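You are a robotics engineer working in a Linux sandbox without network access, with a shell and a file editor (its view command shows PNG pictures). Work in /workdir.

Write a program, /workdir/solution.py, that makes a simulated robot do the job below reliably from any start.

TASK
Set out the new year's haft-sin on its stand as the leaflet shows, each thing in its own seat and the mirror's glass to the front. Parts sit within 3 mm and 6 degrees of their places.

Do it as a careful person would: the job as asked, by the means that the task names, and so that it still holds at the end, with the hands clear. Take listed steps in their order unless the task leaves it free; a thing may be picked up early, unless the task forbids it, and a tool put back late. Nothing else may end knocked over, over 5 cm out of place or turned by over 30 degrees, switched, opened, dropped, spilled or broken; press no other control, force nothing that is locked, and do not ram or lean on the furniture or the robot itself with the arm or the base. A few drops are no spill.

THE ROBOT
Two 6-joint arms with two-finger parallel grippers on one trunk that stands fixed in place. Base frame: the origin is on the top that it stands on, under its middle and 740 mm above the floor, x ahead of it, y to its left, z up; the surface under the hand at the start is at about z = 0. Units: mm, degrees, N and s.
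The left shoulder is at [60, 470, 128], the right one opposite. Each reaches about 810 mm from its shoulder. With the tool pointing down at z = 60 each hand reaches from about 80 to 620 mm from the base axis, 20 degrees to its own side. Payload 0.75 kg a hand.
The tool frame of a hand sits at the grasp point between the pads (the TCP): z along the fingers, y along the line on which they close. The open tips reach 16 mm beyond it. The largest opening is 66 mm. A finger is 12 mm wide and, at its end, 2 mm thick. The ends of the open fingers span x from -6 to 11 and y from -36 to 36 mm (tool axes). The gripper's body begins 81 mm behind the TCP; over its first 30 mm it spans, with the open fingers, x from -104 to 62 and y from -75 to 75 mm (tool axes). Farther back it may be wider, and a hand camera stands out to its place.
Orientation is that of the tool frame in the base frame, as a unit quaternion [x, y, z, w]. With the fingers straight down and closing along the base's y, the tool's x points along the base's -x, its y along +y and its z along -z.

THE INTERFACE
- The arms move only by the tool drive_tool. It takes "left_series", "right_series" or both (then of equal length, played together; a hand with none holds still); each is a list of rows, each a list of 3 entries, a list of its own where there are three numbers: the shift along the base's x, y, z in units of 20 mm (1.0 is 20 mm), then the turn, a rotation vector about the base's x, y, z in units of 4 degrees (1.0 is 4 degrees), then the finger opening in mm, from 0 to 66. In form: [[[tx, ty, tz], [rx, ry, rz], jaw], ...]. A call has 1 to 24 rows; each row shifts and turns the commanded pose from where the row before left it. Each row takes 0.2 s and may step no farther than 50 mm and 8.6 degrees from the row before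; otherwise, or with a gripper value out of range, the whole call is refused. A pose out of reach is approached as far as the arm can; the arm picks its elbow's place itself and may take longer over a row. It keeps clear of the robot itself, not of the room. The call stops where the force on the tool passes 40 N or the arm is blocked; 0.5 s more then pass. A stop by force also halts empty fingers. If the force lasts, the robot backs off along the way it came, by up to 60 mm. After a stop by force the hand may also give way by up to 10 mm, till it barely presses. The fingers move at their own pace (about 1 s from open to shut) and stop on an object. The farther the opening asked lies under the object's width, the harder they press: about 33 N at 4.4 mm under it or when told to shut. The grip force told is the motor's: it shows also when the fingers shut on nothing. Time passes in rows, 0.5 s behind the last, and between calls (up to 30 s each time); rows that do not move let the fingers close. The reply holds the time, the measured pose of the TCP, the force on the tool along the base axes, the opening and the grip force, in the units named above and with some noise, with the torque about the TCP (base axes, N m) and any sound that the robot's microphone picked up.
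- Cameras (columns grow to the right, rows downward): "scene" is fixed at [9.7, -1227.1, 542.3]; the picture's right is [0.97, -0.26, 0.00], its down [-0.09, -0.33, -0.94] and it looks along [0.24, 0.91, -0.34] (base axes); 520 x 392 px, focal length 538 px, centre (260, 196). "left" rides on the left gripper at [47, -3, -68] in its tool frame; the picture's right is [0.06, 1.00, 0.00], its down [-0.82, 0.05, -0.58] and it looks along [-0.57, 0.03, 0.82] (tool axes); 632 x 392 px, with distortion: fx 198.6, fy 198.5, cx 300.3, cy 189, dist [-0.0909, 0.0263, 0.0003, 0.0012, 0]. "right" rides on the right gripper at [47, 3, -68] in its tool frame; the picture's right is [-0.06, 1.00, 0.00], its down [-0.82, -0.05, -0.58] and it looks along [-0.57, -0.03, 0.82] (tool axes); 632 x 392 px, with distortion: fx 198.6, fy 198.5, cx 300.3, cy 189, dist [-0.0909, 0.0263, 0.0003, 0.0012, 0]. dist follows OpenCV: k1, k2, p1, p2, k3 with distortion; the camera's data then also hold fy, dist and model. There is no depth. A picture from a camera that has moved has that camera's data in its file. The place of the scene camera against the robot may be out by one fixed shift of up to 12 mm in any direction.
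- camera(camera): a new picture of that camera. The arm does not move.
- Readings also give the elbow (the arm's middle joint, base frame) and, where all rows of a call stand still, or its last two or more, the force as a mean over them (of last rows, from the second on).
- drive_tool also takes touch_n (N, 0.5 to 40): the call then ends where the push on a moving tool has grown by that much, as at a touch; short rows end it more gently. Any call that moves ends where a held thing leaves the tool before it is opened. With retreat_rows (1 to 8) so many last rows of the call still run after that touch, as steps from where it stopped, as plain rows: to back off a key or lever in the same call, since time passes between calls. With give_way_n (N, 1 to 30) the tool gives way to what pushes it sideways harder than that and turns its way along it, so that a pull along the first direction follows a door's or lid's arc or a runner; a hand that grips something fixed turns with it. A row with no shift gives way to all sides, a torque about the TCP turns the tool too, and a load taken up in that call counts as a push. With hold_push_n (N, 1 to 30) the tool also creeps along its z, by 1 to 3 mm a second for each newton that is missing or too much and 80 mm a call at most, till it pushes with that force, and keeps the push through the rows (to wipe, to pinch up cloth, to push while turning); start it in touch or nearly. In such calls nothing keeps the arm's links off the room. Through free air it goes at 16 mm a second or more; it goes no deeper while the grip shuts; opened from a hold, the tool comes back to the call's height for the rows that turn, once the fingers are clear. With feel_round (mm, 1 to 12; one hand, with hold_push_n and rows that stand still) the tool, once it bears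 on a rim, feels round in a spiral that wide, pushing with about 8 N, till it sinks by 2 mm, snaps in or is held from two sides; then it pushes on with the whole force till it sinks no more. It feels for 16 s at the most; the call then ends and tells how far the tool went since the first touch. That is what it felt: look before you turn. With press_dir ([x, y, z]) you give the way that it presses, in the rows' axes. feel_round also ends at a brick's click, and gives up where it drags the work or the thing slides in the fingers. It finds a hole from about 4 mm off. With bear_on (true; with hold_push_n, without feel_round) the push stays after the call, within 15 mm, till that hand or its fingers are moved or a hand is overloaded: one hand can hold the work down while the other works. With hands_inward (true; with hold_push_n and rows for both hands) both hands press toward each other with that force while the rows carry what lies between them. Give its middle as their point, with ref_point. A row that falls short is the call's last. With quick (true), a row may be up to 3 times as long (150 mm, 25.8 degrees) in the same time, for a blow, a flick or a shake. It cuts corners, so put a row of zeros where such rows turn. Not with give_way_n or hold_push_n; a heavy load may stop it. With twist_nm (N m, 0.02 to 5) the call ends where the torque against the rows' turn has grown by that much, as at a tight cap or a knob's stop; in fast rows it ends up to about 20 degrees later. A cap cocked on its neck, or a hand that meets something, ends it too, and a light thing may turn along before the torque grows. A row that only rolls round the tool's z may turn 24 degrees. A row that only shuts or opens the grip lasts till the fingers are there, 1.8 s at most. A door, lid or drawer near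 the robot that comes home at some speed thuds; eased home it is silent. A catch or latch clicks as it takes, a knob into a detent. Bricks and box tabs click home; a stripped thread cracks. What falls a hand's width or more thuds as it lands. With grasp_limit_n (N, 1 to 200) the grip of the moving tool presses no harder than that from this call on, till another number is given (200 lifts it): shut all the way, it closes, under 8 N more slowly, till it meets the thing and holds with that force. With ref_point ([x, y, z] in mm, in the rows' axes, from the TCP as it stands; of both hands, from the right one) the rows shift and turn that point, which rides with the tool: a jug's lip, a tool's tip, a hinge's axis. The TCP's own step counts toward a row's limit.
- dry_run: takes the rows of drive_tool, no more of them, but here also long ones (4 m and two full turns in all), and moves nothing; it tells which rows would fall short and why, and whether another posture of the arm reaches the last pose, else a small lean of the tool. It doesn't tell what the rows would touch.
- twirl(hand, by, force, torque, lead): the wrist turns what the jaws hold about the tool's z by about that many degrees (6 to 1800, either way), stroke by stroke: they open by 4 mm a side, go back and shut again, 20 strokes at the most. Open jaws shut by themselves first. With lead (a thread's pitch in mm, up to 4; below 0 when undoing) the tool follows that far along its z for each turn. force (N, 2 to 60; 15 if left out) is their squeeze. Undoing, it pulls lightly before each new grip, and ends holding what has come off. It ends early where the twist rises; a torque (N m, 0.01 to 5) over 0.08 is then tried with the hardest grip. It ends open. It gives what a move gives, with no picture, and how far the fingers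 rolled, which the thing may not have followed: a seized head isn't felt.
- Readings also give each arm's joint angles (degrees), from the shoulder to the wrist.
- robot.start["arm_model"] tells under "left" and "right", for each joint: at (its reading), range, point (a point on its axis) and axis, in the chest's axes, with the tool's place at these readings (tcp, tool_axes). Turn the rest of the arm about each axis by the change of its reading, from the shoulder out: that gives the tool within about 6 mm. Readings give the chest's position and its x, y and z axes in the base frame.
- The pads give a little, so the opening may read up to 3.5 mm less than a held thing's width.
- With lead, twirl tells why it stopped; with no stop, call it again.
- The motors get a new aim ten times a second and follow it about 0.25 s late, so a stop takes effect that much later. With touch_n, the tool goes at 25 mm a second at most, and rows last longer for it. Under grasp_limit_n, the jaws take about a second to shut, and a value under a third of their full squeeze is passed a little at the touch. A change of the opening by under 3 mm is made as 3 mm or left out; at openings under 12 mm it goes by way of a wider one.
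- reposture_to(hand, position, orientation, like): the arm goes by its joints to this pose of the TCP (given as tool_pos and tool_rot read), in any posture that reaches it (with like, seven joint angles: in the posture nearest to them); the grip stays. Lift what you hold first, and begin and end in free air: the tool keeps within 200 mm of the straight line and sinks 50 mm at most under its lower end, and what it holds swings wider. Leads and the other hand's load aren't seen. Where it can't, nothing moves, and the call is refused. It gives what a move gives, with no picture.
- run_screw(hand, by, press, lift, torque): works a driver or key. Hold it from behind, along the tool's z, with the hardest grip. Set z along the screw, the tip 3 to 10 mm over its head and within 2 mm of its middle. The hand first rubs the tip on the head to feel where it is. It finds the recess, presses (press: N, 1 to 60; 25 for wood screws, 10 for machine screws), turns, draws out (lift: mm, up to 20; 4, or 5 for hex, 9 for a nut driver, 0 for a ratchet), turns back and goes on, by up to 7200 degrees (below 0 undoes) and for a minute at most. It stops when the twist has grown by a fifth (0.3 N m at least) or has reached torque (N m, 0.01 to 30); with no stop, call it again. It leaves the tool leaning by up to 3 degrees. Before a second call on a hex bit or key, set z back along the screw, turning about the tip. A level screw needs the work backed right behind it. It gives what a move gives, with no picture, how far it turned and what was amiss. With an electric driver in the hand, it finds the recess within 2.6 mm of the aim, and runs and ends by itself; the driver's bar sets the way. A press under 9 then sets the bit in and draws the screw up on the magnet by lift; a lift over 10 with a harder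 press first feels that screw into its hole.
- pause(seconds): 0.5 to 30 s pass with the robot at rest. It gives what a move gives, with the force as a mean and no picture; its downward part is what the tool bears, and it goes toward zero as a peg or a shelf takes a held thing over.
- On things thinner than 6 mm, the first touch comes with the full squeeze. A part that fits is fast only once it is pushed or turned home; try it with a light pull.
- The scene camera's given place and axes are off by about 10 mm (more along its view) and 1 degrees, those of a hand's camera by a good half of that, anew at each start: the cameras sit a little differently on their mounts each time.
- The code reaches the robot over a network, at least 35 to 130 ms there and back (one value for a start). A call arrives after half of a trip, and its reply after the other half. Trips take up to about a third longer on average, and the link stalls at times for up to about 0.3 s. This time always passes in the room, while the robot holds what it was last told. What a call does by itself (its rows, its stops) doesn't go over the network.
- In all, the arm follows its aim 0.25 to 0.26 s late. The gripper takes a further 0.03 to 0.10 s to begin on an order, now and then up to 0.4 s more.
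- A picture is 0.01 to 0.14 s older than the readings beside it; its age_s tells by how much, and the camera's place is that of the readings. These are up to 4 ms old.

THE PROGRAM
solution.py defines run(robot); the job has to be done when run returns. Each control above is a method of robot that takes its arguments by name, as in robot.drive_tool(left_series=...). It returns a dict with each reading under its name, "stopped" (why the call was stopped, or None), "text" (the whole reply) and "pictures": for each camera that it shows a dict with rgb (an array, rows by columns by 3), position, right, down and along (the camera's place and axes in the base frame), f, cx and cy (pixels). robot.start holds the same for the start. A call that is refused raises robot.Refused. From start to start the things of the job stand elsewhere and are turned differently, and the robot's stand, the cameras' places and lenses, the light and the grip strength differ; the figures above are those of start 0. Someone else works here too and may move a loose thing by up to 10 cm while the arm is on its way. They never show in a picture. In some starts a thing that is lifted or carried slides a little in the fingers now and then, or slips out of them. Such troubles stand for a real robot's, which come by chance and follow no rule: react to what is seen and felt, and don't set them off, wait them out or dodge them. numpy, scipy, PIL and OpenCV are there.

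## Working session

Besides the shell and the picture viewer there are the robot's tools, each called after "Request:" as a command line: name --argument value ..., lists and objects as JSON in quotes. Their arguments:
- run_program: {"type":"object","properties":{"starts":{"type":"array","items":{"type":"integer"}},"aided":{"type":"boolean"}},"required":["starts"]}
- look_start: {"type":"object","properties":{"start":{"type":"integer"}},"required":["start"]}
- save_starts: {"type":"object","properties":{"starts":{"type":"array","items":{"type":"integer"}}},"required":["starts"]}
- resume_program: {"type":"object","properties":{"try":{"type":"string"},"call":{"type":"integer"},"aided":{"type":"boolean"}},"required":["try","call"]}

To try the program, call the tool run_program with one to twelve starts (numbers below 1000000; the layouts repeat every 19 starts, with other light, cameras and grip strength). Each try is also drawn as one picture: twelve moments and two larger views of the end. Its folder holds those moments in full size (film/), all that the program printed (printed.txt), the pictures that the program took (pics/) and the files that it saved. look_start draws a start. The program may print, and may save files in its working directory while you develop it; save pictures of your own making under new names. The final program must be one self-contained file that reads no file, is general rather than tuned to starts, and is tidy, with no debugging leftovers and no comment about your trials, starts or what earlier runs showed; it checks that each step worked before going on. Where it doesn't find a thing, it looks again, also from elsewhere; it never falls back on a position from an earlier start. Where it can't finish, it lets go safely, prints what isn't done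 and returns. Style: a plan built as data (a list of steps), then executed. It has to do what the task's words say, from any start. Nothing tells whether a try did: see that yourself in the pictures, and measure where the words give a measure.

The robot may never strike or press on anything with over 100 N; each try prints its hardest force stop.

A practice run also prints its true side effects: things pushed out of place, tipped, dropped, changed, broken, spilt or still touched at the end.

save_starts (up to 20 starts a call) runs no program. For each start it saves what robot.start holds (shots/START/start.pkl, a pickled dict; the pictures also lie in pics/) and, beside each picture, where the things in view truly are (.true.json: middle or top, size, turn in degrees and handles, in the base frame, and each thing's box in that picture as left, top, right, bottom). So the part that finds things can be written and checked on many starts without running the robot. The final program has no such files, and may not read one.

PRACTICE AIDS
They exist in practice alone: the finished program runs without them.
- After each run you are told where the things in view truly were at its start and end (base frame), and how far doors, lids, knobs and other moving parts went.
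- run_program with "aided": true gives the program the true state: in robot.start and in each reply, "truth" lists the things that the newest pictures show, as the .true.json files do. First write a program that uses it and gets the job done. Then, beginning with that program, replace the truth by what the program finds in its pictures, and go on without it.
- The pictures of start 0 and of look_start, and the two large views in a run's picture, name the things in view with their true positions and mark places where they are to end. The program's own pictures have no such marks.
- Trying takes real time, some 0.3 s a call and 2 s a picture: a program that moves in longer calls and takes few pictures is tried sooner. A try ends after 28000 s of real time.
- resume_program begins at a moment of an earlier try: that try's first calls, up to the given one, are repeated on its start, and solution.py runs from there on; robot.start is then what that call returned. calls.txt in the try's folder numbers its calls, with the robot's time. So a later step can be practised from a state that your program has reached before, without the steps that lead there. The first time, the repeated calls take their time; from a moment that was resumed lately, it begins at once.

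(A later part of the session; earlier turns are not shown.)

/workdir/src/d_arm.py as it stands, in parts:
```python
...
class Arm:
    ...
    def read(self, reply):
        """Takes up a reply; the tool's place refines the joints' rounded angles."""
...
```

```bash
cd /workdir; cat src/b_shape.py
```

```text
# -------------------------------------------------------------------- shapes

@dataclass(eq=False)
class Piece:
    """A convex part of a thing, or a flat patch (decal) on such a part."""
    points: np.ndarray
    colour: str
    decals: list = field(default_factory=list)
    dark: bool = False      # it looks darker than whatever lies round it
    crisp: bool = True      # its border with the thing's other pieces shows
    floor: float = -np.inf  # its outline is only true above this height,
    mouth: float = 0        # or where it is seen through an opening of this radius there

    def faces(self, eye):
        a, b, c = self.points[np.arange(3) * len(self.points) // 3]
        return np.cross(b - a, c - a) @ (eye - a) > 0

    def shows(self, points, eye):
        shown = points[:, 2] > self.floor
        if self.mouth and eye[2] > self.floor:
            level = points + (eye - points) * (self.floor - points[:, 2:]) / (eye[2] - points[:, 2:])
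            shown |= length(level[:, :2], axis=1) < self.mouth
        return shown


def sunk(shape, depth, mouth=0):
    """A shape whose lowest part is down in a seat."""
    return [replace(piece, floor=max(piece.floor, depth), mouth=mouth, decals=sunk(piece.decals, depth, mouth))
            for piece in shape]


def ring(radius, z, x=0.0, y=0.0, count=40):
    angles = np.arange(count) * 2 * np.pi / count
    return np.c_[x + radius * np.cos(angles), y + radius * np.sin(angles), np.full(count, z)]


def lathed(colour, *profile, at=(0, 0), decals=(), **looks):
    """A piece turned about an upright axis through (radius, height) points."""
    return Piece(np.vstack([ring(*point, *at) for point in profile]), colour, list(decals), **looks)


def polygon(*corners):
    """Points along a polygon's sides, close enough together to be cut off behind a camera."""
    corners = np.array(corners, float)
    return np.vstack([np.linspace(a, b, int(length(b - a) / 10) + 1, endpoint=False)
                      for a, b in zip(corners, np.roll(corners, -1, 0))])


def rectangle(x0, x1, y0, y1, z):
    return polygon((x0, y0, z), (x1, y0, z), (x1, y1, z), (x0, y1, z))


def block(colour, x0, x1, y0, y1, z0, z1, decals=(), **looks):
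    top = rectangle(x0, x1, y0, y1, z1)
    return Piece(np.vstack([rectangle(x0, x1, y0, y1, z0), top]), colour,
                 [Piece(top, colour), *decals], **looks)


def finger_shape(jaw, sections):
    """Both fingers from (z, x from, x to, inner y, outer y) cuts, y beyond the opening."""
    points = np.array([(x, jaw / 2 + y, z) for z, x0, x1, y0, y1 in sections
                       for x in (x0, x1) for y in (y0, y1)])
    return [Piece(points * [1, side, 1], "finger", dark=True, floor=sections[-1][0] + 2)
            for side in (1, -1)]


def arch(x, *corners):
    """The corners of a pointed arch that faces the front, from its (y, z) corners on one side."""
    return np.array([(x, -y, z) for y, z in corners] + [(x, y, z) for y, z in corners[-2::-1]])


def mirror_shape():
    rim = [(49.3, 19), (49.3, 100.5), (35.3, 128), (0, 149.8)]
    glass = arch(-5.8, (41.3, 26), (41.3, 96.7), (29.5, 120), (0, 138.7))
    return [Piece(np.vstack([arch(x, *rim) for x in (-5.8, 5.8)]), "gold",
                  [Piece(glass, "any", floor=30)], floor=24)]


def garlic_shape():
    """Eight cloves under a neck."""
    angles = np.radians(np.linspace(-22.5, 22.5, 5))
    ridge = np.c_[np.cos(angles), np.sin(angles), 0 * angles] * (1 + 0.046 * np.cos(8 * angles))[:, None]
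    profile = [(0, 0), (8.9, 0), (16.7, 5.6), (19.8, 14.3), (16.5, 25.1), (5.7, 32.6)]
    clove = np.vstack([radius * ridge + z * Z for radius, z in profile])
    return ([Piece(carry(frame(rotation=turn(Z, 45 * number)), clove), "lilac", crisp=False) for number in range(8)]
            + [lathed("lilac", profile[-1], (2.8, 40.2), crisp=False)])


def stand_shape():
    def hole(outline):
        return Piece(outline, "wood", dark=True)

    board = [hole(ring(SEAT_RADIUS, BOARD_TOP, x, y)) for x, ys in BOWL_ROWS for y in ys]
    step = [hole(ring(SEAT_RADIUS, STEP_TOP, BACK_ROW, side * STICK_Y)) for side in (1, -1)]
    slot = hole(rectangle(BACK_ROW - 4.1, BACK_ROW + 4.1, -25.3, 25.3, STEP_TOP))
    cups = [lathed("gold", (8, 25), (20.2, 38), (20.2, 39.7), at=(0, side * CUP_Y), floor=36)
            for side in (1, -1)]
    return [block("wood", -108, 108, -168, 168, TRAY_TOP, BOARD_TOP, board, dark=True, floor=10),
            block("wood", 44.1, 108, -168, 168, BOARD_TOP, STEP_TOP, step + [slot], dark=True), *cups]


FINGERTIP = [(14.7, -1.0, 8.8, 0, 1.7), (-20, -13.9, 15.6, 3.6, 17.5)]
FINGER_PARTS = [[FINGERTIP[0], (-36, -19.8, 19, 5.2, 25)],
                [(-32, -19, 19, 4.8, 25), (-45, -24, 26, 5, 45), (-75, -34, 26, 6, 50)]]

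# The stand, in its own axes: origin on the table under its middle, x to its back.
TRAY_TOP, BOARD_TOP, STEP_TOP = 6.0, 23.7, 41.5
FRONT_ROW, MIDDLE_ROW, BACK_ROW = -73.9, -3.9, 76.1
BOWL_ROWS = [(FRONT_ROW, (-114, -38, 38, 114)), (MIDDLE_ROW, (-76, 0, 76))]
TRAY_MIDDLE, TRAY_HALF_X, TRAY_HALF_Y, TRAY_RIM = 44.0, 172.0, 377.0, 24.0
SEAT_RADIUS, SEAT_DEPTH, STICK_Y, CUP_Y = 16.4, 8.5, 122.1, 142.0
STAND = stand_shape()


@dataclass(eq=False)
class Kind:
    """A kind of thing, in its own axes: origin under its foot, z up."""
    name: str
    shape: list
    signs: list          # (colour, points) to know it by; "not red" is for points round it
    radius: float
    height: float
    hold: float          # the height at which it is gripped
    width: float         # how wide it is there
    squeeze: float       # the force that it is gripped with
    count: int = 1
    round: bool = True
    stands: bool = True  # without a holder or a seat
    spins: tuple = (0,)  # turns about its axis that make it look different
    holds: tuple = ()    # other heights at which it can be gripped once it has fallen
    goes_in: tuple = ()  # the kinds of things that it may come to lie in

    @property
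    def points(self):
        return np.vstack([piece.points for piece in self.shape])

    @property
    def body(self):
        """Signs that hold however it lies: points all through it, and its telling colours."""
        colours = {p.colour for piece in self.shape for p in (piece, *piece.decals)} - {"any", "white", "brown"}
        inner = np.vstack([0.8 * piece.points + 0.2 * piece.points.mean(0) for piece in self.shape])
        return [(" or ".join(sorted(colours)), inner[np.linspace(0, len(inner) - 1, 53).astype(int)])]

    def resting(self, rotation):
        """Its pose on a level floor, turned like this, with its middle over the origin."""
        middle = rotation[:, 2] * self.height / 2
        return frame((-middle[0], -middle[1], -(self.points @ rotation[2]).min()), rotation)

    def rests(self):
        """A round thing's poses on a level floor: upright, and on each side that it may come to lie on."""
        radii, heights = length(self.points[:, :2], axis=1), self.points[:, 2]
        hull = cv2.convexHull(np.float32(np.c_[np.r_[radii, -radii], np.r_[heights, heights]]))[:, 0]
        tilts = {round(np.degrees(np.arctan2(up, out)) / 8) * 8
                 for out, up in np.roll(hull, -1, 0) - hull if up >= 0 and np.hypot(out, up) > 4.5}
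        return [self.resting(turn(Z, heading) @ turn(Y, tilt))
                for tilt in tilts | {0} for heading in (range(0, 360, 10) if 0 < tilt < 175 else [0])]


def spots(*rings):
    return np.vstack([ring(radius, z, count=12 if radius > 5 else 3) for radius, z in rings])


def bowl(name, glaze, filling, height=34, *heap):
    rim = [Piece(ring(28.1, 34.2), glaze), Piece(ring(24.9, 34.2), filling, dark=filling in ("wine", "grass"))]
    shape = [lathed(glaze, (15.8, 0.3), (15.8, 9.8), crisp=False),
             lathed(glaze, (15.8, 9.8), (26.1, 17), (28.1, 22), (28.1, 34.2), decals=rim), *heap]
    signs = [(filling, spots((5, 34), (18, 34))), (glaze, spots((26.5, 34))),
             ("not " + filling, spots((40, 34)))]
    return Kind(name, shape, signs, 28.3, height, hold=27, width=56.2, squeeze=28)


def egg(name, paint):
    heights, radii = [0, 4, 10, 17, 25, 33, 40, 45, 48], [7, 12, 16.8, 18.9, 18.7, 16.2, 13, 8.4, 2]
    cuts = [0, 14.8, 17.8, 22.7, 27.1, 34.3, 36.5, 48]
    shape = [lathed(colour, *[(np.interp(z, heights, radii), z)
                              for z in [low, high] + [z for z in heights if low < z < high]])
             for colour, low, high in zip([paint, "gold"] * 4, cuts, cuts[1:])]
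    signs = [(paint, spots((2, 42), (9, 41))), ("not " + paint, spots((26, 28)))]
    return Kind(name, shape, signs, 19, 48, hold=20, width=37.8, squeeze=22)


STICK = Kind("candlestick",
             [lathed("gold", (15.8, 0), (15.8, 8), crisp=False, decals=[Piece(ring(15.8, 8), "gold")]),
              lathed("gold", (7, 14), (8.1, 22), (6.2, 32), crisp=False),
              lathed("gold", (6.2, 32), (9.2, 41), (6, 46), crisp=False),
              lathed("gold", (17, 48.5), (17, 50.5)),
              lathed("gold", (10.6, 50.5), (10.6, 66.5), crisp=False,
                     decals=[Piece(ring(10.6, 66.5), "gold"), Piece(ring(6.9, 64.5), "any", dark=True)])],
             [("gold", spots((2, 25), (13, 50))), ("gold", spots((11, 4))), ("gold", spots((9, 65))),
              ("not gold", spots((25, 56)))],
             17, 67, hold=61, width=21.2, squeeze=25, count=2, holds=(24,))
CANDLE = Kind("candle", [lathed("red", (5.9, 0), (6.2, 77.5), (2.4, 85.3))],
              [("red", spots((2, 55), (2, 75))), ("red", spots((2, 28), (2, 40))),
               ("not red", spots((16, 75)))],
              6.5, 90, hold=66, width=12.4, squeeze=18, count=2, stands=False, holds=(50, 34))
MIRROR = Kind("mirror", mirror_shape(),
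              [("gold", arch(0, (31, 124), (15, 135), (0, 144))),
               ("gold", [(0, 45, z) for z in range(40, 110, 15)]),
               ("gold", [(0, -45, z) for z in range(40, 110, 15)])],
              50, 150, hold=140, width=11.6, squeeze=33, round=False, stands=False)
COIN_BOWL = bowl("coin bowl", "blue", "gold", 37)
SUMAC_BOWL = bowl("sumac bowl", "white", "wine", 41)
PURPLE_BOWL = bowl("purple bowl", "purple", "purple")
YELLOW_BOWL = bowl("yellow bowl", "gold", "gold")
PUDDING_BOWL = bowl("pudding bowl", "pink", "brown")
OLEASTER_BOWL = bowl("oleaster bowl", "green", "brown", 42)
SPROUT_BOWL = bowl("sprout bowl", "teal", "grass", 62,
                   lathed("pink", (22.5, 42), (22.5, 45.4), decals=[Piece(ring(22.5, 45.4), "grass", dark=True)]),
                   lathed("grass", (21, 45.4), (23, 60), floor=np.inf))
RED_EGG, BLUE_EGG = egg("red egg", "red"), egg("blue egg", "blue")
APPLE = Kind("apple", [lathed("red", (8.7, 0), (17.9, 8.6), (21.2, 20), (19, 33)),
                       lathed("red", (19, 33), (10.6, 38.8)), lathed("any", (0.9, 36), (0.9, 42), dark=True)],
             [("red", spots((4, 30), (12, 28), (18, 24))), ("not red", spots((28, 22)))],
             21.3, 42, hold=27, width=41, squeeze=18, goes_in=(PURPLE_BOWL, YELLOW_BOWL))
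GARLIC = Kind("garlic", garlic_shape(),
              [("lilac", spots((4, 24), (10, 20), (16, 16))), ("not lilac", spots((27, 16)))],
              21, 40, hold=21.5, width=39, squeeze=18, goes_in=(PURPLE_BOWL, YELLOW_BOWL),
              spins=np.arange(0, 45, 7.5))
KINDS = [STICK, CANDLE, MIRROR, OLEASTER_BOWL, SPROUT_BOWL, PUDDING_BOWL, BLUE_EGG, RED_EGG,
         PURPLE_BOWL, COIN_BOWL, YELLOW_BOWL, SUMAC_BOWL, GARLIC, APPLE]


@dataclass(eq=False)
class Thing:
    """A thing in the room, and where it was last seen."""
    kind: Kind
    pose: np.ndarray
    home: np.ndarray = None  # its pose when it last stood beside the stand

    @property
    def place(self):
        return self.pose[:3, 3]

    @property
    def middle(self):
        return carry(self.pose, Z * self.kind.height / 2)

    @property
    def heights(self):
        return carry(self.pose, self.kind.points)[:, 2]

    @property
    def toppled(self):
        return bool(angle_between(self.pose[:3, 2], Z) > 20)
```

```bash
cd /workdir; tail -22 runs/044_start116/dbg.txt | cut -c1-220; echo; grep -n "STEP garlic" runs/044_start115/dbg.txt | head
```

```text
588/1026   route right 42.28 [159.58  83.36] [ 279. -450.  260.] [ 279. -450.  260.] [292. -69. 205.] [292. -69. 205.]
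591/1032   drift 0.99 315 [ 0.26 -0.58  0.1   0.11  0.36 -0.05]
591/1032   route right 0.19 [85.25 32.22] [291. -67. 207.] [291. -67. 207.] [394. -89. 188.] [394. -89. 188.]
593/1036   drift 0.86 145 [ 0.01  0.28 -0.42 -0.12  0.3   0.01]
593/1036   check 0.82 78 65/69 [ 0.27  1.94  0.53  0.14  0.19 -0.17] [ 0.22  1.92  0.52 -0.    0.63 -0.01] T 412,133,33 t0
593/1036   check 0.71 70 61/66 [ 1.22  1.9   0.56  0.04 -0.08 -0.22] [ 0.65  1.68  1.43 -0.47 -0.58 -0.12] T 413,-111,33 t0
593/1036   check 0.95 206 185/185 [-1.18 -0.11  0.22 -0.26 -0.08 -0.47] [-1.18 -0.11  0.24 -0.26 -0.1  -0.48] T 412,133,84 t0
593/1036   check 0.72 115 105/117 [-1.21 -0.17 -0.2   0.25 -0.27 -0.67] [-1.18 -0.13 -2.16  0.37 -0.32 -0.54] T 413,-111,84 t0
593/1036   check 0.90 337 226/227 [ 0.44  0.84 -0.22  0.16 -0.06 -0.09] [ 0.44  0.87 -0.24  0.15 -0.05 -0.1 ] T 413,10,27 t0
593/1036   check 0.64 350 268/280 [-0.62  0.21 -0.03  0.18 -0.12  0.25] [-1.3   0.15  0.82  4.3   1.12 -0.35] T 331,-67,15 t0
593/1036   check 0.70 238 179/184 [-0.25  0.34  0.3  -0.09  0.24  0.08] [-0.37  0.29  0.34 -0.39  1.    0.09] T 332,10,15 t0
593/1036   check 0.88 460 335/335 [ 0.73  1.12  0.68  0.68 -0.28 -0.28] [ 0.63  1.3   0.84  1.38  0.1  -0.49] T 333,86,15 t0
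593/1036   check 0.71 65 45/53 [-0.32 -0.66  0.33  0.15 -0.04  0.12] [-0.32 -0.2   0.64  4.11 -0.03  0.03] T 336,-132,29 t0
593/1036   check 0.86 96 75/83 [-0.49 -0.05  1.29 -0.19 -0.04  0.16] [-0.76 -0.25  1.57 -0.79  0.62  0.32] T 336,152,28 t1
593/1036   check 0.76 181 153/155 [-0.68 -1.62  0.   -0.05 -0.04 -0.21] [-0.91 -1.68 -0.3  -0.34  0.63 -0.05] T 261,-105,15 t0
593/1036   check 0.81 431 313/318 [-1.01  1.18  0.57 -0.15  0.09 -0.19] [-1.05  0.97  0.86 -0.88  0.36 -0.07] T 261,-27,15 t0
593/1036   check 0.85 210 119/123 [ 0.58 -0.58  0.26  0.11  0.38  0.12] [ 0.28 -0.42  0.27  0.93  2.23  0.08] T 263,47,15 t0
593/1036   check 0.66 230 167/164 [ 0.43 -1.15  0.17 -0.22 -0.3   0.03] [ 0.61 -1.4   0.32 -1.34 -1.68  0.42] T 262,124,15 t0
593/1036   check 0.92 54 46/46 [ 0.3  -0.55  0.04 -0.02 -0.   -0.58] [ 0.54 -0.63  0.24  0.03 -0.08 -0.48] T 263,-105,27 t0
593/1036   check 0.81 152 117/120 [ 1.04 -1.24  0.25 -0.04  0.05 -0.08] [ 1.17 -1.33  0.28 -0.18 -0.15 -0.25] T 264,46,27 t0
593/1036   route right 8.69 [ 30.73 160.87] [397. -91. 185.] [397. -91. 185.] [ 280. -450.  260.] [ 280. -450.  260.]
595/1047 end cpu 82.69

663:472/820 STEP garlic True
873:647/1301 STEP garlic True
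901:659/1350 STEP garlic True
```

```bash
cd /workdir; sed -n 663,780p runs/044_start115/dbg.txt | grep -v route | cut -c1-200 | head -100
```

```text
472/820 STEP garlic True
472/820 choose garlic right 0.12 direct True lean 5.00 [264.69  -4.99  26.91] [0. 0. 1.]
473/825   stance [0.03] [44.08 35.37 74.41 -1.03 65.01  3.89]
476/832   watch garlic 0.91 52 0.65 [-0.91  0.4   0.75  0.02  0.04  4.21] [ 437.61 -113.88    5.23] T 435,-112,6 t0
476/832   stance [0.03] [44.06 35.23 74.5  -0.62 65.04 -0.49]
477/833   glide [ 0.56  0.53 -0.32  0.1   0.02 -0.31]
478/833   watch garlic 0.97 64 0.60 [-0.01 -0.23  0.77 -0.01 -0.01 -0.55] [ 437.6  -114.11    6.  ] T 435,-112,6 t0
479/836   glide [ 0.5   0.03  0.21  0.05  0.02 -0.06]
480/838   shut 38.60 17.40
481/840 TROUBLE right arm: the garlic has slipped out
489/854   hunt garlic 61 0.88 71 51.08 [ 437.75 -112.86   26.19] [0. 0. 1.] T 435,-110,6 t0
489/854   hunt garlic 59 0.84 67 51.48 [ 437.46 -112.92   26.6 ] [-0.01 -0.01  1.  ] T 435,-110,6 t0
489/854   hunt garlic 59 0.84 67 51.48 [ 437.46 -112.92   26.6 ] [-0.01 -0.01  1.  ] T 435,-110,6 t0
489/854 choose garlic right 0.13 direct True lean 5.00 [264.69  -4.99  26.91] [0. 0. 1.]
489/854   stance [0.04] [44.25 35.33 74.13 -1.03 65.33  3.93]
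492/885   watch garlic 1.00 60 0.65 [-0.15  0.47 -0.12  0.07 -0.13 -1.54] [ 437.61 -112.38    6.07] T 435,-110,6 t0
492/885   stance [0.05] [44.06 35.38 74.06 -0.2  65.34 -5.03]
493/887   glide [ 1.03 -0.5   0.22 -0.01  0.08 -0.  ]
494/887   watch garlic 0.97 63 0.58 [-0.25 -0.43  0.33 -0.    0.   -0.38] [ 437.36 -112.81    6.4 ] T 435,-110,6 t0
495/889   glide [-1.36  0.18 -0.48 -0.17  0.1   0.19]
496/891   shut 38.20 16.70
497/893 TROUBLE right arm: the garlic has slipped out
505/908   hunt garlic 66 0.84 69 58.67 [ 439.45 -113.08   25.62] [-0.  0.  1.] T 437,-111,6 t0
505/908   hunt garlic 53 0.57 49 57.07 [ 437.51 -112.22   27.96] [-0.01 -0.01  1.  ] T 437,-111,6 t0
505/908 choose garlic right 0.14 direct True lean 5.00 [264.69  -4.99  26.91] [0. 0. 1.]
505/908   stance [0.05] [43.9  35.58 73.8  -0.32 65.4  -3.81]
508/932   watch garlic 0.90 55 0.62 [-0.11  0.22 -0.05  0.01  0.04  0.2 ] [ 439.34 -112.86    5.57] T 437,-111,6 t0
508/932   stance [0.06] [43.92 35.6  73.78 -0.3  65.4  -3.99]
509/934   glide [ 0.67  1.6  -1.12  0.15 -0.03 -0.12]
510/936   glide [ 1.05  0.38 -0.02  0.04 -0.04 -0.18]
511/936   watch garlic 0.95 60 0.72 [ 0.05 -0.3   0.61 -0.    0.    0.81] [ 439.39 -113.16    6.18] T 437,-111,6 t0
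512/938   glide [ 0.08 -0.51  0.49 -0.11  0.23  0.  ]
513/940   shut 38.40 17.40
515/942   load 0.86 54 26/28 [-0.04  0.04  0.13 -0.02 -0.21  0.03] [ 3.83  0.04 10.45] T 438,-111,42 t2
515/942   stance [0.01] [67.   31.45 75.58 -0.52 67.83 -2.76]
517/949 TROUBLE right arm: the garlic has slipped out
525/963   hunt garlic 96 0.78 69 89.68 [261.46  -4.12  48.16] [ 0.29 -0.44  0.85] T 258,-3,19 t30
525/963   hunt garlic -1 0.53 9 -6.18 [411.6   26.36  63.45] [-0.5   0.18  0.85] T 258,-3,19 t30
525/963   hunt garlic 0 0.32 6 -5.60 [213.48 121.34  19.76] [ 0. -0.  1.] T 258,-3,19 t30
525/963 choose garlic right 27.80 direct False lean 30.00 [136. -20.   0.] [0. 0. 1.]
525/963   stance [3.88] [ 67.17  33.26  71.73   0.65  73.39 -59.16]
528/1000   hunt garlic 114 1.00 60 124.52 [261.47  -4.04  48.64] [ 0.25 -0.45  0.85] T 258,-3,19 t30
528/1000   watch garlic 1.00 58 124.46 [  0.05   0.1   -0.05  10.24 -18.87  36.9 ] [256.34   4.88  31.41] T 258,-3,19 t30
528/1000   stance [4.09] [ 68.04  32.39  73.18  -1.43  71.68 -57.61]
529/1005   glide [ 0.17 -0.34 -0.86 -0.2  -0.3  -0.13]
530/1005   watch garlic 1.00 64 147.55 [-0.03 -0.17  0.25  0.67 -1.22  0.86] [256.55   4.85  31.65] T 258,-3,19 t30
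531/1007   glide [ 0.01 -0.12 -0.22 -0.02  0.17 -0.12]
532/1009   shut 33.00 17.20
533/1010 TROUBLE right arm: the garlic has slipped out
541/1026   hunt garlic 63 0.85 41 67.63 [264.56   4.49  36.22] [ 0.27  0.65 -0.71] T 261,-2,16 t29
541/1026   hunt garlic -1 0.53 10 -8.00 [411.43  65.57  38.73] [-0. -0.  1.] T 261,-2,16 t29
541/1026   hunt garlic 0 0.00 0 -0.40 [255.16   9.79  23.  ] [0. 0. 1.] T 261,-2,16 t29
541/1026 TROUBLE no way
541/1026 STEP apple True
541/1026 choose apple left 0.59 direct True lean 10.00 [265.69 147.12  26.79] [0. 0. 1.]
543/1064   stance [0.28] [  4.43  23.22  94.52   9.    58.56 -53.85]
545/1069   watch apple 0.89 90 0.88 [-0.03  0.08  1.01 -0.09  0.41 -0.57] [514.58 406.72   6.72] T 508,410,6 t0
545/1069   stance [0.27] [  4.94  22.51  95.47   7.59  57.06 -43.29]
546/1071   glide [-0.19 -1.46  2.8  -0.67 -0.46  0.03]
547/1071   watch apple 0.89 97 0.89 [-0.02  0.36  0.45  0.06  0.01  0.29] [514.55 407.11   7.18] T 508,410,6 t0
548/1073   glide [ 0.3  -0.67  0.51 -0.23  0.   -0.12]
549/1075   shut 40.20 16.70
551/1077   load 0.89 87 65/65 [-0.31 -0.03  0.31  0.07 -0.24 -0.01] [ 1.79 -0.03 10.11] T 508,411,44 t0
551/1077   stance [0.] [ 56.55   7.04 114.13   0.92  52.2   -5.2 ]
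552/1080 TROUBLE left arm: the apple has slipped out
559/1091   hunt apple 136 0.71 82 135.37 [535.63 409.45  28.74] [ 0.28 -0.88  0.38] T 529,415,-3 t94
559/1091   hunt apple 136 0.71 82 135.37 [535.63 409.45  28.74] [ 0.28 -0.88  0.38] T 529,415,-3 t94
559/1091 choose apple left 16.29 direct False lean 60.00 [114.   2.   0.] [0. 0. 1.]
559/1091   stance [4.01] [ 17.44  23.87  98.39 -31.43  50.2  -23.74]
562/1107   hunt apple 133 1.00 60 155.88 [537.96 410.28  24.88] [ 0.64 -0.76 -0.11] T 529,415,-3 t94
562/1107   watch apple 1.00 60 155.88 [ 0.05  0.07 -0.04  0.02  0.18  0.52] [524.39 426.15  27.32] T 529,415,-3 t94
562/1107   stance [inf] [ 15.7   61.15  34.83 -21.5  116.87 -38.15]
562/1107 TROUBLE the left hand has no room for the apple
562/1107 choose apple left 34.14 direct False lean 110.00 [121.16  16.84  21.89] [ 0.71 -0.71 -0.03]
562/1107   stance [6.52] [ 10.17  20.51 104.21 -11.55  35.37 -36.47]
564/1122   hunt apple 179 0.96 69 231.61 [537.36 409.73  25.79] [ 0.64 -0.77 -0.1 ] T 529,415,-3 t94
564/1122   hunt apple 179 0.96 69 231.61 [537.36 409.73  25.79] [ 0.64 -0.77 -0.1 ] T 529,415,-3 t94
564/1122   watch apple 0.96 69 230.99 [ 0.01 -0.   -0.01  0.44 -0.62 -0.07] [524.02 425.81  27.85] T 529,415,-3 t94
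564/1122   stance [5.6] [ 10.03  19.78 105.58 -11.2   33.3  -37.56]
565/1129   glide [ 0.77  1.33  0.79 -0.   -0.02  0.19]
566/1129   watch apple 0.92 71 266.76 [ 0.37 -0.29  0.41 -0.31 -0.6   0.24] [524.28 425.46  27.98] T 529,415,-3 t94
567/1132   glide [ 1.01 -0.23 -0.01 -0.02 -0.25  0.16]
568/1133   shut 41.10 17.50
570/1136   load 0.92 68 58/59 [ 1.58  0.17 -0.85 -0.01 -0.02  0.01] [ 5.06  0.17 11.56] T 530,416,35 t94
570/1136   stance [0.3] [ 84.08  23.59  97.97 -15.13  47.52  47.65]
574/1151   load 0.88 65 57/57 [ 0.03  0.04 -0.02 -0.01  0.02 -0.07] [ 5.09  0.21 11.54] T 128,3,24 t91
574/1151   aim [ 3.44 -4.06] up 24.26 tilt 0.36 drop 0.00
574/1151   line [ 3.44 -4.06] dz 15.26 dq [-0.34  0.97  1.89 -1.11 -3.96  1.47]
575/1153   line [0.78 0.68] dz -0.22 dq [-0.02 -0.09  0.1  -0.3   0.07  0.37]
576/1153   load 0.93 69 58/59 [-0.16 -0.08  0.29  0.02 -0.09  0.03] [ 4.93  0.13 11.82] T 130,2,8 t90
576/1153   aim [0.66 0.96] up 8.52 tilt 0.91 drop 0.00
579/1156   load 0.95 57 49/52 [ 2.64 -0.17  0.67 -0.01  0.07 -0.01] [ 7.58 -0.04 12.49] T 128,4,-1 t91
579/1156   down 1.38 seen [ 0.77 -1.78 -1.63] tilt 91.81
582/1161 choose apple right 13.16 direct False lean 50.00 [114. -20.   0.] [0. 0. 1.]
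584/1171   stance [3.03] [ 65.59  22.39 111.97  63.84  40.2   56.48]
```

```bash
cd /workdir; cat src/d_arm.py; cat dev/lib.py | head -80
```

```text
# ---------------------------------------------------------------------- arms

class Trouble(Exception):
    """A move or a step didn't go as it should."""


class NoWay(Trouble):
    """A move wasn't begun, for want of room."""


# How far an arm may be out: joint zeros, place of its base, shift and turn of its camera.
FLAW_SPREAD = np.array([2, 1, 1, 4, 4, 5, 10, 10, 4, 6, 6, 6, 0.6, 0.6, 0.6])
LEARNING = np.array([0.25, 0.4, 0.45, 0.25, 0.3, 0.25])  # how much of a joint's miss is put down to sag
OPEN = 66.0


def trailing(joints):
    """By how many degrees gravity pulls each joint off its aim, and friction holds it back."""
    _, lift, elbow, roll, pitch, _ = np.radians(joints).T
    hand = np.sin(lift + elbow) * np.cos(pitch) + np.cos(lift + elbow) * np.sin(pitch) * np.cos(roll)
    weight = 0.2 * np.cos(lift) + np.sin(lift) + 0.75 * np.sin(lift + elbow) + 0.13 * hand
    gravity = np.outer(weight, [0, 0.9, 0, 0, 0, 0]) + np.outer(hand, [0, 0, 0.1, 0, 0.58, 0]) + [0, 0, 0.5, 0, 0, 0]
    return gravity, np.outer(abs(weight), [0, 0.48, 0, 0, 0, 0]) + [0.28, 0.08, 0.42, 0.1, 0.08, 0.25]


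def camera_pose(picture):
    axes = np.array([picture[axis] for axis in ("right", "down", "along")]).T
    return frame(picture["position"], Rotation.from_matrix(axes).as_matrix())


class Arm:
    """An arm and its camera; it drives to true poses despite friction and false readings."""

    def __init__(self, robot, side):
        self.robot, self.side = robot, side
        model = robot.start["arm_model"][side]
        self.linkage = Linkage(np.add(robot.start["chest position"], model["point"][1]),
                               np.sign(model["axis"][0][2]))
        self.flaws, self.sag = np.zeros(len(FLAW_SPREAD)), np.zeros(6)
        self.correction = np.eye(4)              # of the tool's pose, by the latest sight of the stand
        self.jaw = self.clamped = OPEN           # the opening asked for, and that at which the load was gripped
        self.load = None
        self.grip = self.first_grip = np.eye(4)  # the load's pose in the tool, now and as it was taken
        self.read(robot.pause(seconds=1))
        self.command, self.adrift = self.linkage.forward(self.joints), True  # adrift: it is only a guess
        self.mount = inverse(self.command) @ camera_pose(self.picture())

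    def read(self, reply):
        """Takes up a reply; the tool's place refines the joints' rounded angles."""
        joints = np.delete(reply[self.side + "_joint angles"], 2)
        tips = self.linkage.forward(joints + np.eye(7, 6) * 0.01)[:, :3, 3]
        slope = (tips[:6] - tips[6]).T / 0.01
        miss = reply[self.side + "_tool_pos"] - tips[6]
        self.joints = joints + slope.T @ np.linalg.solve(slope @ slope.T + np.eye(3), miss)
        self.opening = reply[self.side + "_opening"]
        if self.load:
            self.load.pose = self.tool @ self.grip

    def tool_at(self, joints, flaws=None):
        flaws = self.flaws if flaws is None else flaws
        return self.correction @ shifted(self.linkage.forward(joints + flaws[:6]), flaws[6:9])

    def eye(self, flaws=None):
        """The camera's true pose in the tool's axes."""
        return nudged(self.mount, (self.flaws if flaws is None else flaws)[9:])

    def joints_for(self, poses):
        return self.linkage.solve(shifted(inverse(self.correction) @ poses, -self.flaws[6:9])) - self.flaws[:6]

    @property
    def tool(self):
        return self.tool_at(self.joints)

    @property
    def slipped(self):
        return self.load and self.opening < max(self.clamped - 6, 2)

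    def picture(self):
        return self.robot.camera(camera=self.side)["pictures"][self.side]

    def look(self):
        view = View(self.picture(), self.joints, self.opening)
        dump(self) #D
        return self.locate(view)

    def locate(self, view):
        view.tool = self.tool_at(view.joints)
        view.pose = view.tool @ self.eye()
        return view

    def call(self, control, **arguments):
        """Calls a control that moves this arm; it is a Trouble if that stops or falls short."""
        reply = control(**arguments)
        self.read(reply)
        complaint = (self.slipped and f"the {self.load.kind.name} has slipped out" or reply["stopped"]
                     or "out of reach" in reply["text"] and "a pose is out of reach")
        if complaint:
            self.command = self.linkage.forward(self.joints) if reply["stopped"] else self.holding()
            self.adrift = True
            raise Trouble(f"{self.side} arm: {complaint}")

    def reposture(self, pose):
        """Goes to a pose by the joints if it can, after which the commanded pose is known exactly."""
        with suppress(self.robot.Refused):
            self.call(self.robot.reposture_to, hand=self.side, position=list(pose[:3, 3]),
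                      orientation=list(Rotation.from_matrix(pose[:3, :3]).as_quat()),
                      like=list(np.insert(self.linkage.solve(pose), 2, 0)))
            self.command, self.adrift = pose, False
        if self.adrift: note('  reposture refused',self.joints) #D

    def holding(self):
        """The commanded pose that keeps the arm where it is."""
        return self.linkage.forward(self.joints + self.sag - trailing(self.joints[None])[0][0])

    def anchor(self):
        """In free air, makes sure of the commanded pose if it is only a guess."""
        if self.adrift:
            self.reposture(self.holding())

    def send(self, commands, jaw=None, still=2, **options):
        """Plays commanded poses, one to a row, and then rests for some rows."""
        self.jaw = self.jaw if jaw is None else float(np.clip(jaw, 0, OPEN))
        rows = []
        for pose in commands:
            step, self.command = offset(pose, self.command), pose
            count = int(max(length(step[:3]) / 45, length(step[3:]) / 8)) + 1
            rows += [[list(step[:3] / 20 / count), list(step[3:] / 4 / count), self.jaw]] * count
        rows += [[[0, 0, 0], [0, 0, 0], self.jaw]] * still
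        for first in range(0, len(rows), 24):
            self.call(self.robot.drive_tool, **{self.side + "_series": rows[first:first + 24]}, **options)

    def steer(self, path, still=2, free=True):
        """Drives through joint angles, leading each joint by its sag and friction.

        After a move through free air, what is left of the miss corrects the sag.
        """
        path = np.atleast_2d(path)
        steps = np.diff(np.vstack([self.joints, path]), axis=0)
        way = np.sign(steps) * (abs(steps) > 0.01)
        gravity, friction = trailing(path)
        self.send(self.linkage.forward(path + self.sag - gravity + friction * way), still=still)
        if free and not self.adrift:
            self.sag += LEARNING * (path[-1] - self.joints).clip(-1, 1) * abs(way[-1])

    def glide(self, goal, pace=9, free=True):
        """Drives straight to a pose, by about `pace` mm to a row."""
        step = offset(goal, self.tool)
        rows = int(length(step * np.repeat([1, 4], 3)) / pace) + 2
        self.steer(self.joints_for(nudged(self.tool, np.outer(np.arange(1, rows + 1) / rows, step))), free=free)

    def set_jaw(self, jaw, **options):
        self.send([], jaw, still=3, **options)

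    def feel_round(self):
        """Feels in a spiral for the seat on whose rim the load bears, and presses it in."""
        with suppress(Trouble):  # to find the seat counts as a stop
            self.send([], still=3, hold_push_n=4, feel_round=4.5, press_dir=[0, 0, -1])
            self.command, self.adrift = self.holding(), True
        note('  felt',Rec.last['stopped'],[l for l in Rec.last['text'].split('\n') if 'went' in l]) #D

    def at_height(self, joints, point, height):
        """These joint angles with the shoulder turned to bring a point of the tool to a height."""
        joints = np.array(joints)
        for _ in range(3):
            here = carry(self.tool_at(joints), point)
            lever = length(here[:2] - self.linkage.shoulder[:2])
            joints[1] += np.degrees((here[2] - height) / lever)
        return joints

    def landing(self, joints, point, height):
        return carry(self.tool_at(self.at_height(joints, point, height)), point)[:2]

    def line_up(self, pose, point, rise, tolerance):
        """Hovers so that the shoulder alone can then lower a point of the tool to its place.

        Friction makes the big joints coarse, so the last trimming is left to the wrist.
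        """
        goal = carry(pose, point)
        hover = self.at_height(self.joints_for(pose), point, goal[2] + rise)
        for attempt in range(7):
            landing = self.landing(self.joints, point, goal[2])
            miss, wanted = goal[:2] - landing, self.joints.copy()
            astray = abs(hover - self.joints) > [0.3, np.inf, 0.6, 1.5, 1.5, 0.7]
            too_high = carry(self.tool, point)[2] - goal[2] - rise
            note('  line',miss,'dz',too_high,'dq',hover-self.joints) #D
            if astray.any():
                wanted = np.where(astray | (abs(hover - self.joints) > 0.15), hover, wanted)
            elif length(miss) > tolerance + 0.05 * attempt:
                slope = np.array([self.landing(self.joints + step, point, goal[2]) - landing
                                  for step in np.eye(6)[3:5]]).T
                wanted[3:5] += slope.T @ np.linalg.solve(slope @ slope.T + 0.1 * np.eye(2), miss)
            elif abs(too_high) < 0.4 * rise:
                return
            level = self.at_height(wanted, point, goal[2] + rise)
            wanted[1] = level[1] if abs(level[1] - self.joints[1]) > 0.03 * rise else self.joints[1]
            self.steer(np.linspace(self.joints, wanted, int(abs(wanted - self.joints).max() / 1.2) + 2)[1:])

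    def lower(self, point, height):
        """Lowers a point of the tool by the shoulder alone; returns the height that it gets to."""
        rows = int(abs(carry(self.tool, point)[2] - height) / 3) + 2
        self.steer(np.linspace(self.joints, self.at_height(self.joints, point, height), rows + 1)[1:], free=False)
        return carry(self.tool, point)[2]
import glob,pickle,warnings,numpy as np
for f in sorted(glob.glob('/workdir/src/[a-z]_*.py')): exec(compile(open(f).read(),f,'exec'),globals())
from vw import sheet,load
from replay import Player,End
def note(*a):
    if LOUD[0]: print(*[("%.2f"%x if isinstance(x,(float,np.floating)) else x) for x in a])
LOUD=[True]
np.set_printoptions(precision=2,suppress=True,linewidth=200)
def mkview(l):
    v=View(l['pic'],None,l['o'][l['side']+'_opening']); p,R,tp,tR=l['cam']; v.pose=frame(p,R); v.tool=frame(tp,tR); return v
def show(view,items=(),box=None,sc=2,gam=1,free=None):
    im=(255*np.clip(view.tones@inverse(TONES)*.8,0,1)**gam).astype(np.uint8)
    x0,y0,x1,y1=(0,0,*view.size) if box is None else [int(a) for a in box]
    im=cv2.warpAffine(im,np.array([[sc,0,-x0*sc],[0,sc,-y0*sc]],float),(int((x1-x0)*sc),int((y1-y0)*sc)),flags=cv2.INTER_CUBIC)
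    for k,(shape,pose) in enumerate(items):
        P,n,pc=view.outline(shape,pose,view.inside if free is None else free)
        for u in view.project(carry(pose,P)) if len(P) else []:
            a=np.rint((u-[x0,y0])*sc).astype(int)
            if 0<=a[0]<im.shape[1] and 0<=a[1]<im.shape[0]: im[a[1]:a[1]+(2 if sc>1.5 else 1),a[0]:a[0]+(2 if sc>1.5 else 1)]=(0,255,0) if pc[0].colour not in('green','teal') else (255,0,255)
    return im
def around(view,P,half_mm):
    c=view.project(np.array(P,float)); h=half_mm*198/max(20,carry(inverse(view.pose),np.array(P,float))[2]); return [c[0]-h,c[1]-h,c[0]+h,c[1]+h],h
def shapefit(make,par,obs,spread,iters=(4,3,3,2,2,2),fixed=(),psig=3.):
    """obs: dicts with looks, pose; make(par,ob)->shape.  Refines par and the poses together."""
    par=dict(par); keys=[k for k in par if k not in fixed]; p0=dict(par)
    for ob in obs: ob.setdefault('anchor',ob['pose'].copy())
    def dist(view,shape,pose,idx,pts):
        flat=[p for s in shape for p in [s]+s.decals]; H={id(p):px for p,px,_ in view.hulls(shape,pose)}; out=np.zeros(len(pts))
        for i in np.unique(idx):
            px=H.get(id(flat[i]))
            if px is None: continue
            s=np.roll(px,-1,0)-px; L=length(s,axis=1); g=L>1e-6; n=s[g,::-1]*[1,-1]/L[g,None]
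            out[idx==i]=(pts[idx==i]@n.T-(px[g]*n).sum(1)).max(1)
        return out
    for reach in iters:
        Hs=np.eye(len(keys))/psig**2; bs=np.array([(p0[k]-par[k]) for k in keys])/psig**2; errs=[]
        for ob in obs:
            sh=make(par,ob); flat=[p for s in sh for p in [s]+s.decals]; M=[]
            for view,free in ob['looks']:
                P,n,pc=view.outline(sh,ob['pose'],free)
                if not len(P): continue
                px=view.project(carry(ob['pose'],P)); d,st=view.edges(px,n,np.array([p.dark for p in pc]),reach)
                M.append((view,np.array([flat.index(p) for p in pc]),px+n*d[:,None],np.minimum(st/.12,1)))
            ob['sol']=None
            if not M: continue
            f=lambda s,T:np.concatenate([dist(v,s,T,i,p) for v,i,p,w in M])
            e=f(sh,ob['pose']); W=np.concatenate([m[3] for m in M])/(1+(e/(.3*reach))**2)**2; errs.append(e); ob['share']=(abs(e)<.9).mean()
            J=np.stack([(f(sh,nudged(ob['pose'],d*.05))-e)/.05 for d in np.eye(6)],1)
            Jg=np.stack([(f(make({**par,k:par[k]+.05},ob),ob['pose'])-e)/.05 for k in keys],1)
            Pr=np.diag(1/np.square(ob.get('spread',spread))); Ai=inverse(J.T@(J*W[:,None])+Pr); B=J.T@(Jg*W[:,None]); b=-J.T@(W*e)+Pr@offset(ob['anchor'],ob['pose'])
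            Hs+=Jg.T@(Jg*W[:,None])-B.T@Ai@B; bs+=-Jg.T@(W*e)-B.T@Ai@b; ob['sol']=(Ai,B,b)
        dg=np.linalg.solve(Hs,bs)
        for k,x in zip(keys,dg): par[k]+=x
        for ob in obs:
            if ob['sol']: Ai,B,b=ob['sol']; ob['pose']=nudged(ob['pose'],Ai@(b-B@dg))
    e=np.concatenate(errs); sd=np.sqrt(np.diag(inverse(Hs)))
    print('share %.2f med %.2f'%((abs(e)<.9).mean(),np.median(abs(e))),' '.join('%s=%.2f(%.1f)'%(k,par[k],s) for k,s in zip(keys,sd)))
    return par
def readlog(run):
    f=open(f'/workdir/runs/{run}/log.pkl','rb'); start=pickle.load(f); L=[]
    while True:
        try: L.append(pickle.load(f))
        except (EOFError,pickle.UnpicklingError): return start,L
def q6(o,side): return np.array(o[side+'_joint angles'])[[0,1,3,4,5,6]]
def tool_read(o,side): return frame(o[side+'_tool_pos'],Rotation.from_quat(o[side+'_tool_rot']).as_matrix())
import re,copy
class Past:
    """views of a recorded run, located with the calibration that it found"""
    def __init__(s,run):
        s.P=P=Player(run); s.arms={k:Arm(P,k) for k in ('left','right')}; s.txt=t=open(P.dir+'/dbg.txt').read()
        m=list(re.finditer(r'calibrated \[([^\]]*)\][^\n]*\n *\[\[([^\]]*)\]\s*\[([^\]]*)\]',t))[-1]; n=lambda x:np.array(x.split(),float)
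        s.stand=level_pose(*n(m[1])); s.arms['left'].flaws=n(m[2]); s.arms['right'].flaws=n(m[3]); s.states={}
        try:
            f=open(P.dir+'/state.pkl','rb')
            while True: k,v=pickle.load(f); s.states[k]=v
        except (EOFError,FileNotFoundError,pickle.UnpicklingError): pass
    def calls(s,pat): return [int(l.split('/')[0]) for l in s.txt.splitlines() if re.search(pat,l)]
    def view(s,call):
        k=call-1; n,kw,o=s.P.L[k]; assert n=='camera',n; side=kw['camera']; arm=s.arms[side]; p=o['pictures'][side]; p=dict(p,rgb=cv2.imread(p['file'])[:,:,::-1].copy())
        j=k
```

```bash
cd /workdir; python - <<'E'
import glob,re,collections
S=collections.Counter();N=collections.Counter()
for d in sorted(glob.glob('runs/0[2-4]*_start*')):
    try:t=open(d+'/dbg.txt').read()
    except: continue
    if 'STEP left candlestick' not in t: continue
    if 'FORCED' in t or 'forced' in t: continue
    sl=re.findall(r'^(\d+)/\d+ TROUBLE \w+ arm: the (.*) has slipped out',t,re.M)
    ch=re.findall(r'choose (\w+(?: bowl| egg)?) ',t)
    for k in ch:N[k]+=1
    for c,k in sl:S[k]+=1
    print(d[5:],len(ch),' '.join(f'{k}@{c}' for c,k in sl))
print(S,N)
E
```

```text
020_start1 7 
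020_start4 19 
020_start8 44 
020_start9 21 
024_start1 18 
024_start10 17 
024_start6 17 
024_start8 21 
027_start11 28 pudding bowl@369 pudding bowl@438 blue egg@485
027_start2 18 oleaster bowl@308
027_start3 79 sprout bowl@581
027_start7 20 
028_start12 19 coin bowl@484
028_start13 21 
028_start14 18 
028_start15 19 yellow bowl@424
032_start35 17 
032_start38 18 
032_start39 19 
032_start54 34 blue egg@330
034_start40 28 blue egg@88
034_start41 68 
034_start42 48 
034_start44 33 oleaster bowl@336
034_start46 39 
034_start47 12 oleaster bowl@261
036_start59 36 apple@1125
036_start60 19 garlic@515
036_start61 26 pudding bowl@336 pudding bowl@395
036_start63 17 
036_start65 29 candlestick@134 apple@661
036_start66 20 
040_start1002 19 
040_start1008 19 garlic@539
040_start1019 25 mirror@235 oleaster bowl@298 apple@697
040_start1024 28 oleaster bowl@292 yellow bowl@485
040_start1033 19 
040_start1034 21 
042_start100 17 
042_start101 19 
042_start102 18 
042_start103 24 sprout bowl@283
042_start104 21 
042_start105 19 mirror@206 yellow bowl@455
043_start106 21 coin bowl@406
043_start107 19 
043_start108 20 
043_start109 21 blue egg@359
043_start110 28 pudding bowl@346 blue egg@384 blue egg@404 blue egg@466
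043_start111 18 candlestick@89
044_start112 19 purple bowl@407
044_start113 17 
044_start114 20 apple@546
044_start115 26 garlic@481 garlic@497 garlic@517 garlic@533 apple@552
044_start116 19 
044_start117 18 
Counter({'blue egg': 7, 'garlic': 6, 'pudding bowl': 5, 'oleaster bowl': 5, 'apple': 5, 'yellow bowl': 3, 'sprout bowl': 2, 'coin bowl': 2, 'candlestick': 2, 'mirror': 2, 'purple bowl': 1}) Counter({'candlestick': 157, 'blue egg': 149, 'oleaster bowl': 139, 'sumac bowl': 122, 'candle': 109, 'pudding bowl': 93, 'coin bowl': 91, 'apple': 81, 'garlic': 73, 'yellow bowl': 71, 'sprout bowl': 67, 'red egg': 66, 'purple bowl': 65, 'mirror': 61})
```

```bash
cd /workdir/dev; sed -n 80,140p lib.py; cat x_regrip.py; cat x_bowl.py; cat build.py; cat ../src/a_geom.py | sed -n 1,137p
```

```text
        j=k
        while side+'_opening' not in s.P.L[j][2]: j-=1
        v=arm.locate(View(p,arm.linkage.solve(camera_pose(p)@inverse(arm.mount)),s.P.L[j][2][side+'_opening'])); v.arm=arm; v.truth=o.get('truth'); return v
    def close(s,call):
        v=s.view(call); v.pose,v.tool=v.arm.eye(),np.eye(4); return v
def nums(l,k): return np.array(re.findall(r'\[([^\]]*)\]',l)[k].split(),float)
def crop(v,items,P,half,size=300,**k):
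    box,h=around(v,P,half); return show(v,items,box,size/2/h,**k)
def dump(a): pass
def truth(*a): return ''
class Rec: last={'left_finger_force':0,'right_finger_force':0}
def job_at(A,call):
    S=A.states[call]; J=Job.__new__(Job); J.arms=list(A.arms.values()); J.stand=S['stand']; J.surveyed=True; J.holders=S.get('holders',[]); J.lost=[]; J.vanished=[]; J.shunned=[]
    J.things=[Thing(next(k for k in KINDS if k.name==n),p) for n,p in S['things']]; J.done={k:J.things[i] for k,i in S['done'].items()}
    for a,d in zip(J.arms,S['arms']): a.__dict__.update(d); a.load=None if d['load'] is None else J.things[d['load']]
    return J
def run(robot):
    J=resumed(robot,'032_start54',555)
    for name in ('garlic','apple','apple','garlic','garlic','apple','garlic'):
        J.done.pop(name,None); J.perform(STEPS[name])
    J.finish()
def run(robot):
    J=resumed(robot,'040_start1019',704)
    J.things.append(Thing(APPLE,frame((263.8,52.7,29)),frame((263.8,52.7,29)))); J.lost.append(J.things[-1]); J.recover()
    J.perform(STEPS['apple'])
    J.finish()
import glob,sys,re
src=''.join(open(f).read() for f in sorted(glob.glob('/workdir/src/[a-z]_*.py')))
if sys.argv[1]=='final':
    src=''.join(l for l in src.splitlines(True) if not l.rstrip().endswith('#D'))
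else:
    src+='\n\n'+open('/workdir/dev/rec.py').read()+open('/workdir/dev/resume.py').read()
    if sys.argv[1]!='dev': src+='\n\n'+open(sys.argv[1]).read()
    src+='\n\nrun=recorded(run)\n'
open('/workdir/solution.py','w').write(src); compile(src,'solution.py','exec'); print(len(src.splitlines()),'lines')
"""Sets out the haft-sin on its stand, step by step as the leaflet shows.

Each arm first calibrates itself and its camera on the stand and on its own
fingers.  Things are found by their colours, measured by fitting their outlines
to the hand cameras' pictures, and looked at again before they are gripped,
in the hand, and in their seats.  Units: mm, degrees, N.
"""
import copy
import itertools
from contextlib import suppress
from dataclasses import dataclass, field, replace
from functools import lru_cache

import cv2
import numpy as np
from scipy.optimize import least_squares
from scipy.spatial.transform import Rotation

# ------------------------------------------------------------------ geometry

X, Y, Z = np.eye(3)
ORIGIN = np.zeros(3)


def turn(axis, degrees):
    """Rotation matrices about an axis, one for each angle given."""
    x, y, z = axis
    cross = np.array([[0, -z, y], [z, 0, -x], [-y, x, 0]])
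    angle = np.radians(degrees)[..., None, None]
    return np.eye(3) + np.sin(angle) * cross + (1 - np.cos(angle)) * (cross @ cross)


def from_rotvec(vector):
    return Rotation.from_rotvec(vector, degrees=True).as_matrix()


def to_rotvec(matrix):
    return Rotation.from_matrix(matrix).as_rotvec(degrees=True)


def frame(position=(0, 0, 0), rotation=np.eye(3)):
    """4 x 4 poses from positions and rotation matrices."""
    batch = np.broadcast_shapes(np.shape(position)[:-1], np.shape(rotation)[:-2])
    pose = np.zeros(batch + (4, 4))
    pose[..., :3, :3], pose[..., :3, 3], pose[..., 3, 3] = rotation, position, 1
    return pose


inverse = np.linalg.inv
length = np.linalg.norm


def carry(pose, points):
    """Points given in a pose's own axes, in the axes that the pose is given in."""
    points = np.asarray(points, float)
    if points.ndim == 1:
        return pose[..., :3, :3] @ points + pose[..., :3, 3]
    return points @ np.swapaxes(pose[..., :3, :3], -1, -2) + pose[..., None, :3, 3]


def shifted(pose, shift):
    return frame(shift) @ pose


def nudged(pose, step, pivot=ORIGIN):
    """The pose shifted by step[:3] and turned by step[3:] about a point of its own."""
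    rotation = from_rotvec(step[..., 3:]) @ pose[..., :3, :3]
    return frame(carry(pose, pivot) + step[..., :3] - rotation @ pivot, rotation)


def offset(pose, origin, pivot=ORIGIN):
    """The step that nudges origin to pose."""
    turned = pose[..., :3, :3] @ np.swapaxes(origin[..., :3, :3], -1, -2)
    return np.concatenate([carry(pose, pivot) - carry(origin, pivot), to_rotvec(turned)], -1)


def angle_between(a, b):
    return np.degrees(np.arccos(np.clip(a @ b / length(a) / length(b), -1, 1)))


def righting(axis, to=Z):
    """The least rotation that lays one unit vector along another."""
    normal = np.cross(axis, to)
    if length(normal) < 1e-9:
        return np.eye(3) if axis @ to > 0 else turn(X, 180)
    return turn(normal / length(normal), angle_between(axis, to))


def pointing(heading, lean):
    """Tool rotation: fingers down, leaning by `lean` toward the compass `heading`."""
    return turn(Z, heading) @ turn(Y, 180 - np.asarray(lean, float))


# ---------------------------------------------------------------- kinematics

UPPER_ARM = np.array([59.55, 0, 300])
FOREARM, HAND = 300.0, 199.7
JOINT_LOW = np.array([-165, -80, 32, -100, 18, -165])
JOINT_HIGH = np.array([165, 65, 172, 100, 121, 165])


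class Linkage:
    """An arm's nominal geometry; `sense` is the way its waist and rolls count."""

    def __init__(self, shoulder, sense):
        self.shoulder, self.sense = np.array(shoulder, float), sense

    def forward(self, joints):
        waist, lift, elbow, roll, pitch, twist = np.moveaxis(joints, -1, 0)
        upper = turn(Z, self.sense * waist) @ turn(Y, lift)
        fore = upper @ turn(Y, elbow)
        hand = fore @ turn(Z, self.sense * roll) @ turn(Y, pitch) @ turn(Z, self.sense * twist)
        tip = self.shoulder + upper @ UPPER_ARM + fore[..., 2] * FOREARM + hand[..., 2] * HAND
        return frame(tip, hand)

    def elbow(self, joints):
        return self.shoulder + turn(Z, self.sense * joints[..., 0]) @ turn(Y, joints[..., 1]) @ UPPER_ARM

    def solve(self, pose):
        """Joint angles for tool poses; the elbow comes out straight beyond reach."""
        wrist = pose[..., :3, 3] - pose[..., :3, 2] * HAND - self.shoulder
        upper = length(UPPER_ARM)
        kink = np.degrees(np.arctan2(UPPER_ARM[0], UPPER_ARM[2]))
        span = length(wrist, axis=-1).clip(10, upper + FOREARM - 1e-6)
        heading = np.degrees(np.arctan2(wrist[..., 1], wrist[..., 0]))
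        slope = np.arctan2(length(wrist[..., :2], axis=-1), wrist[..., 2])
        at_shoulder = np.arccos((upper ** 2 + span ** 2 - FOREARM ** 2) / (2 * upper * span))
        at_elbow = np.arccos((upper ** 2 + FOREARM ** 2 - span ** 2) / (2 * upper * FOREARM))
        lift, elbow = np.degrees(slope - at_shoulder) - kink, 180 - np.degrees(at_elbow) + kink
        hand = np.swapaxes(turn(Z, heading) @ turn(Y, lift + elbow), -1, -2) @ pose[..., :3, :3]
        roll = np.degrees(np.arctan2(hand[..., 1, 2], hand[..., 0, 2]))
        pitch = np.degrees(np.arccos(hand[..., 2, 2].clip(-1, 1)))
        twist = np.degrees(np.arctan2(hand[..., 2, 1], -hand[..., 2, 0]))
        return np.stack([self.sense * heading, lift, elbow,
                         self.sense * roll, pitch, self.sense * twist], -1)
```

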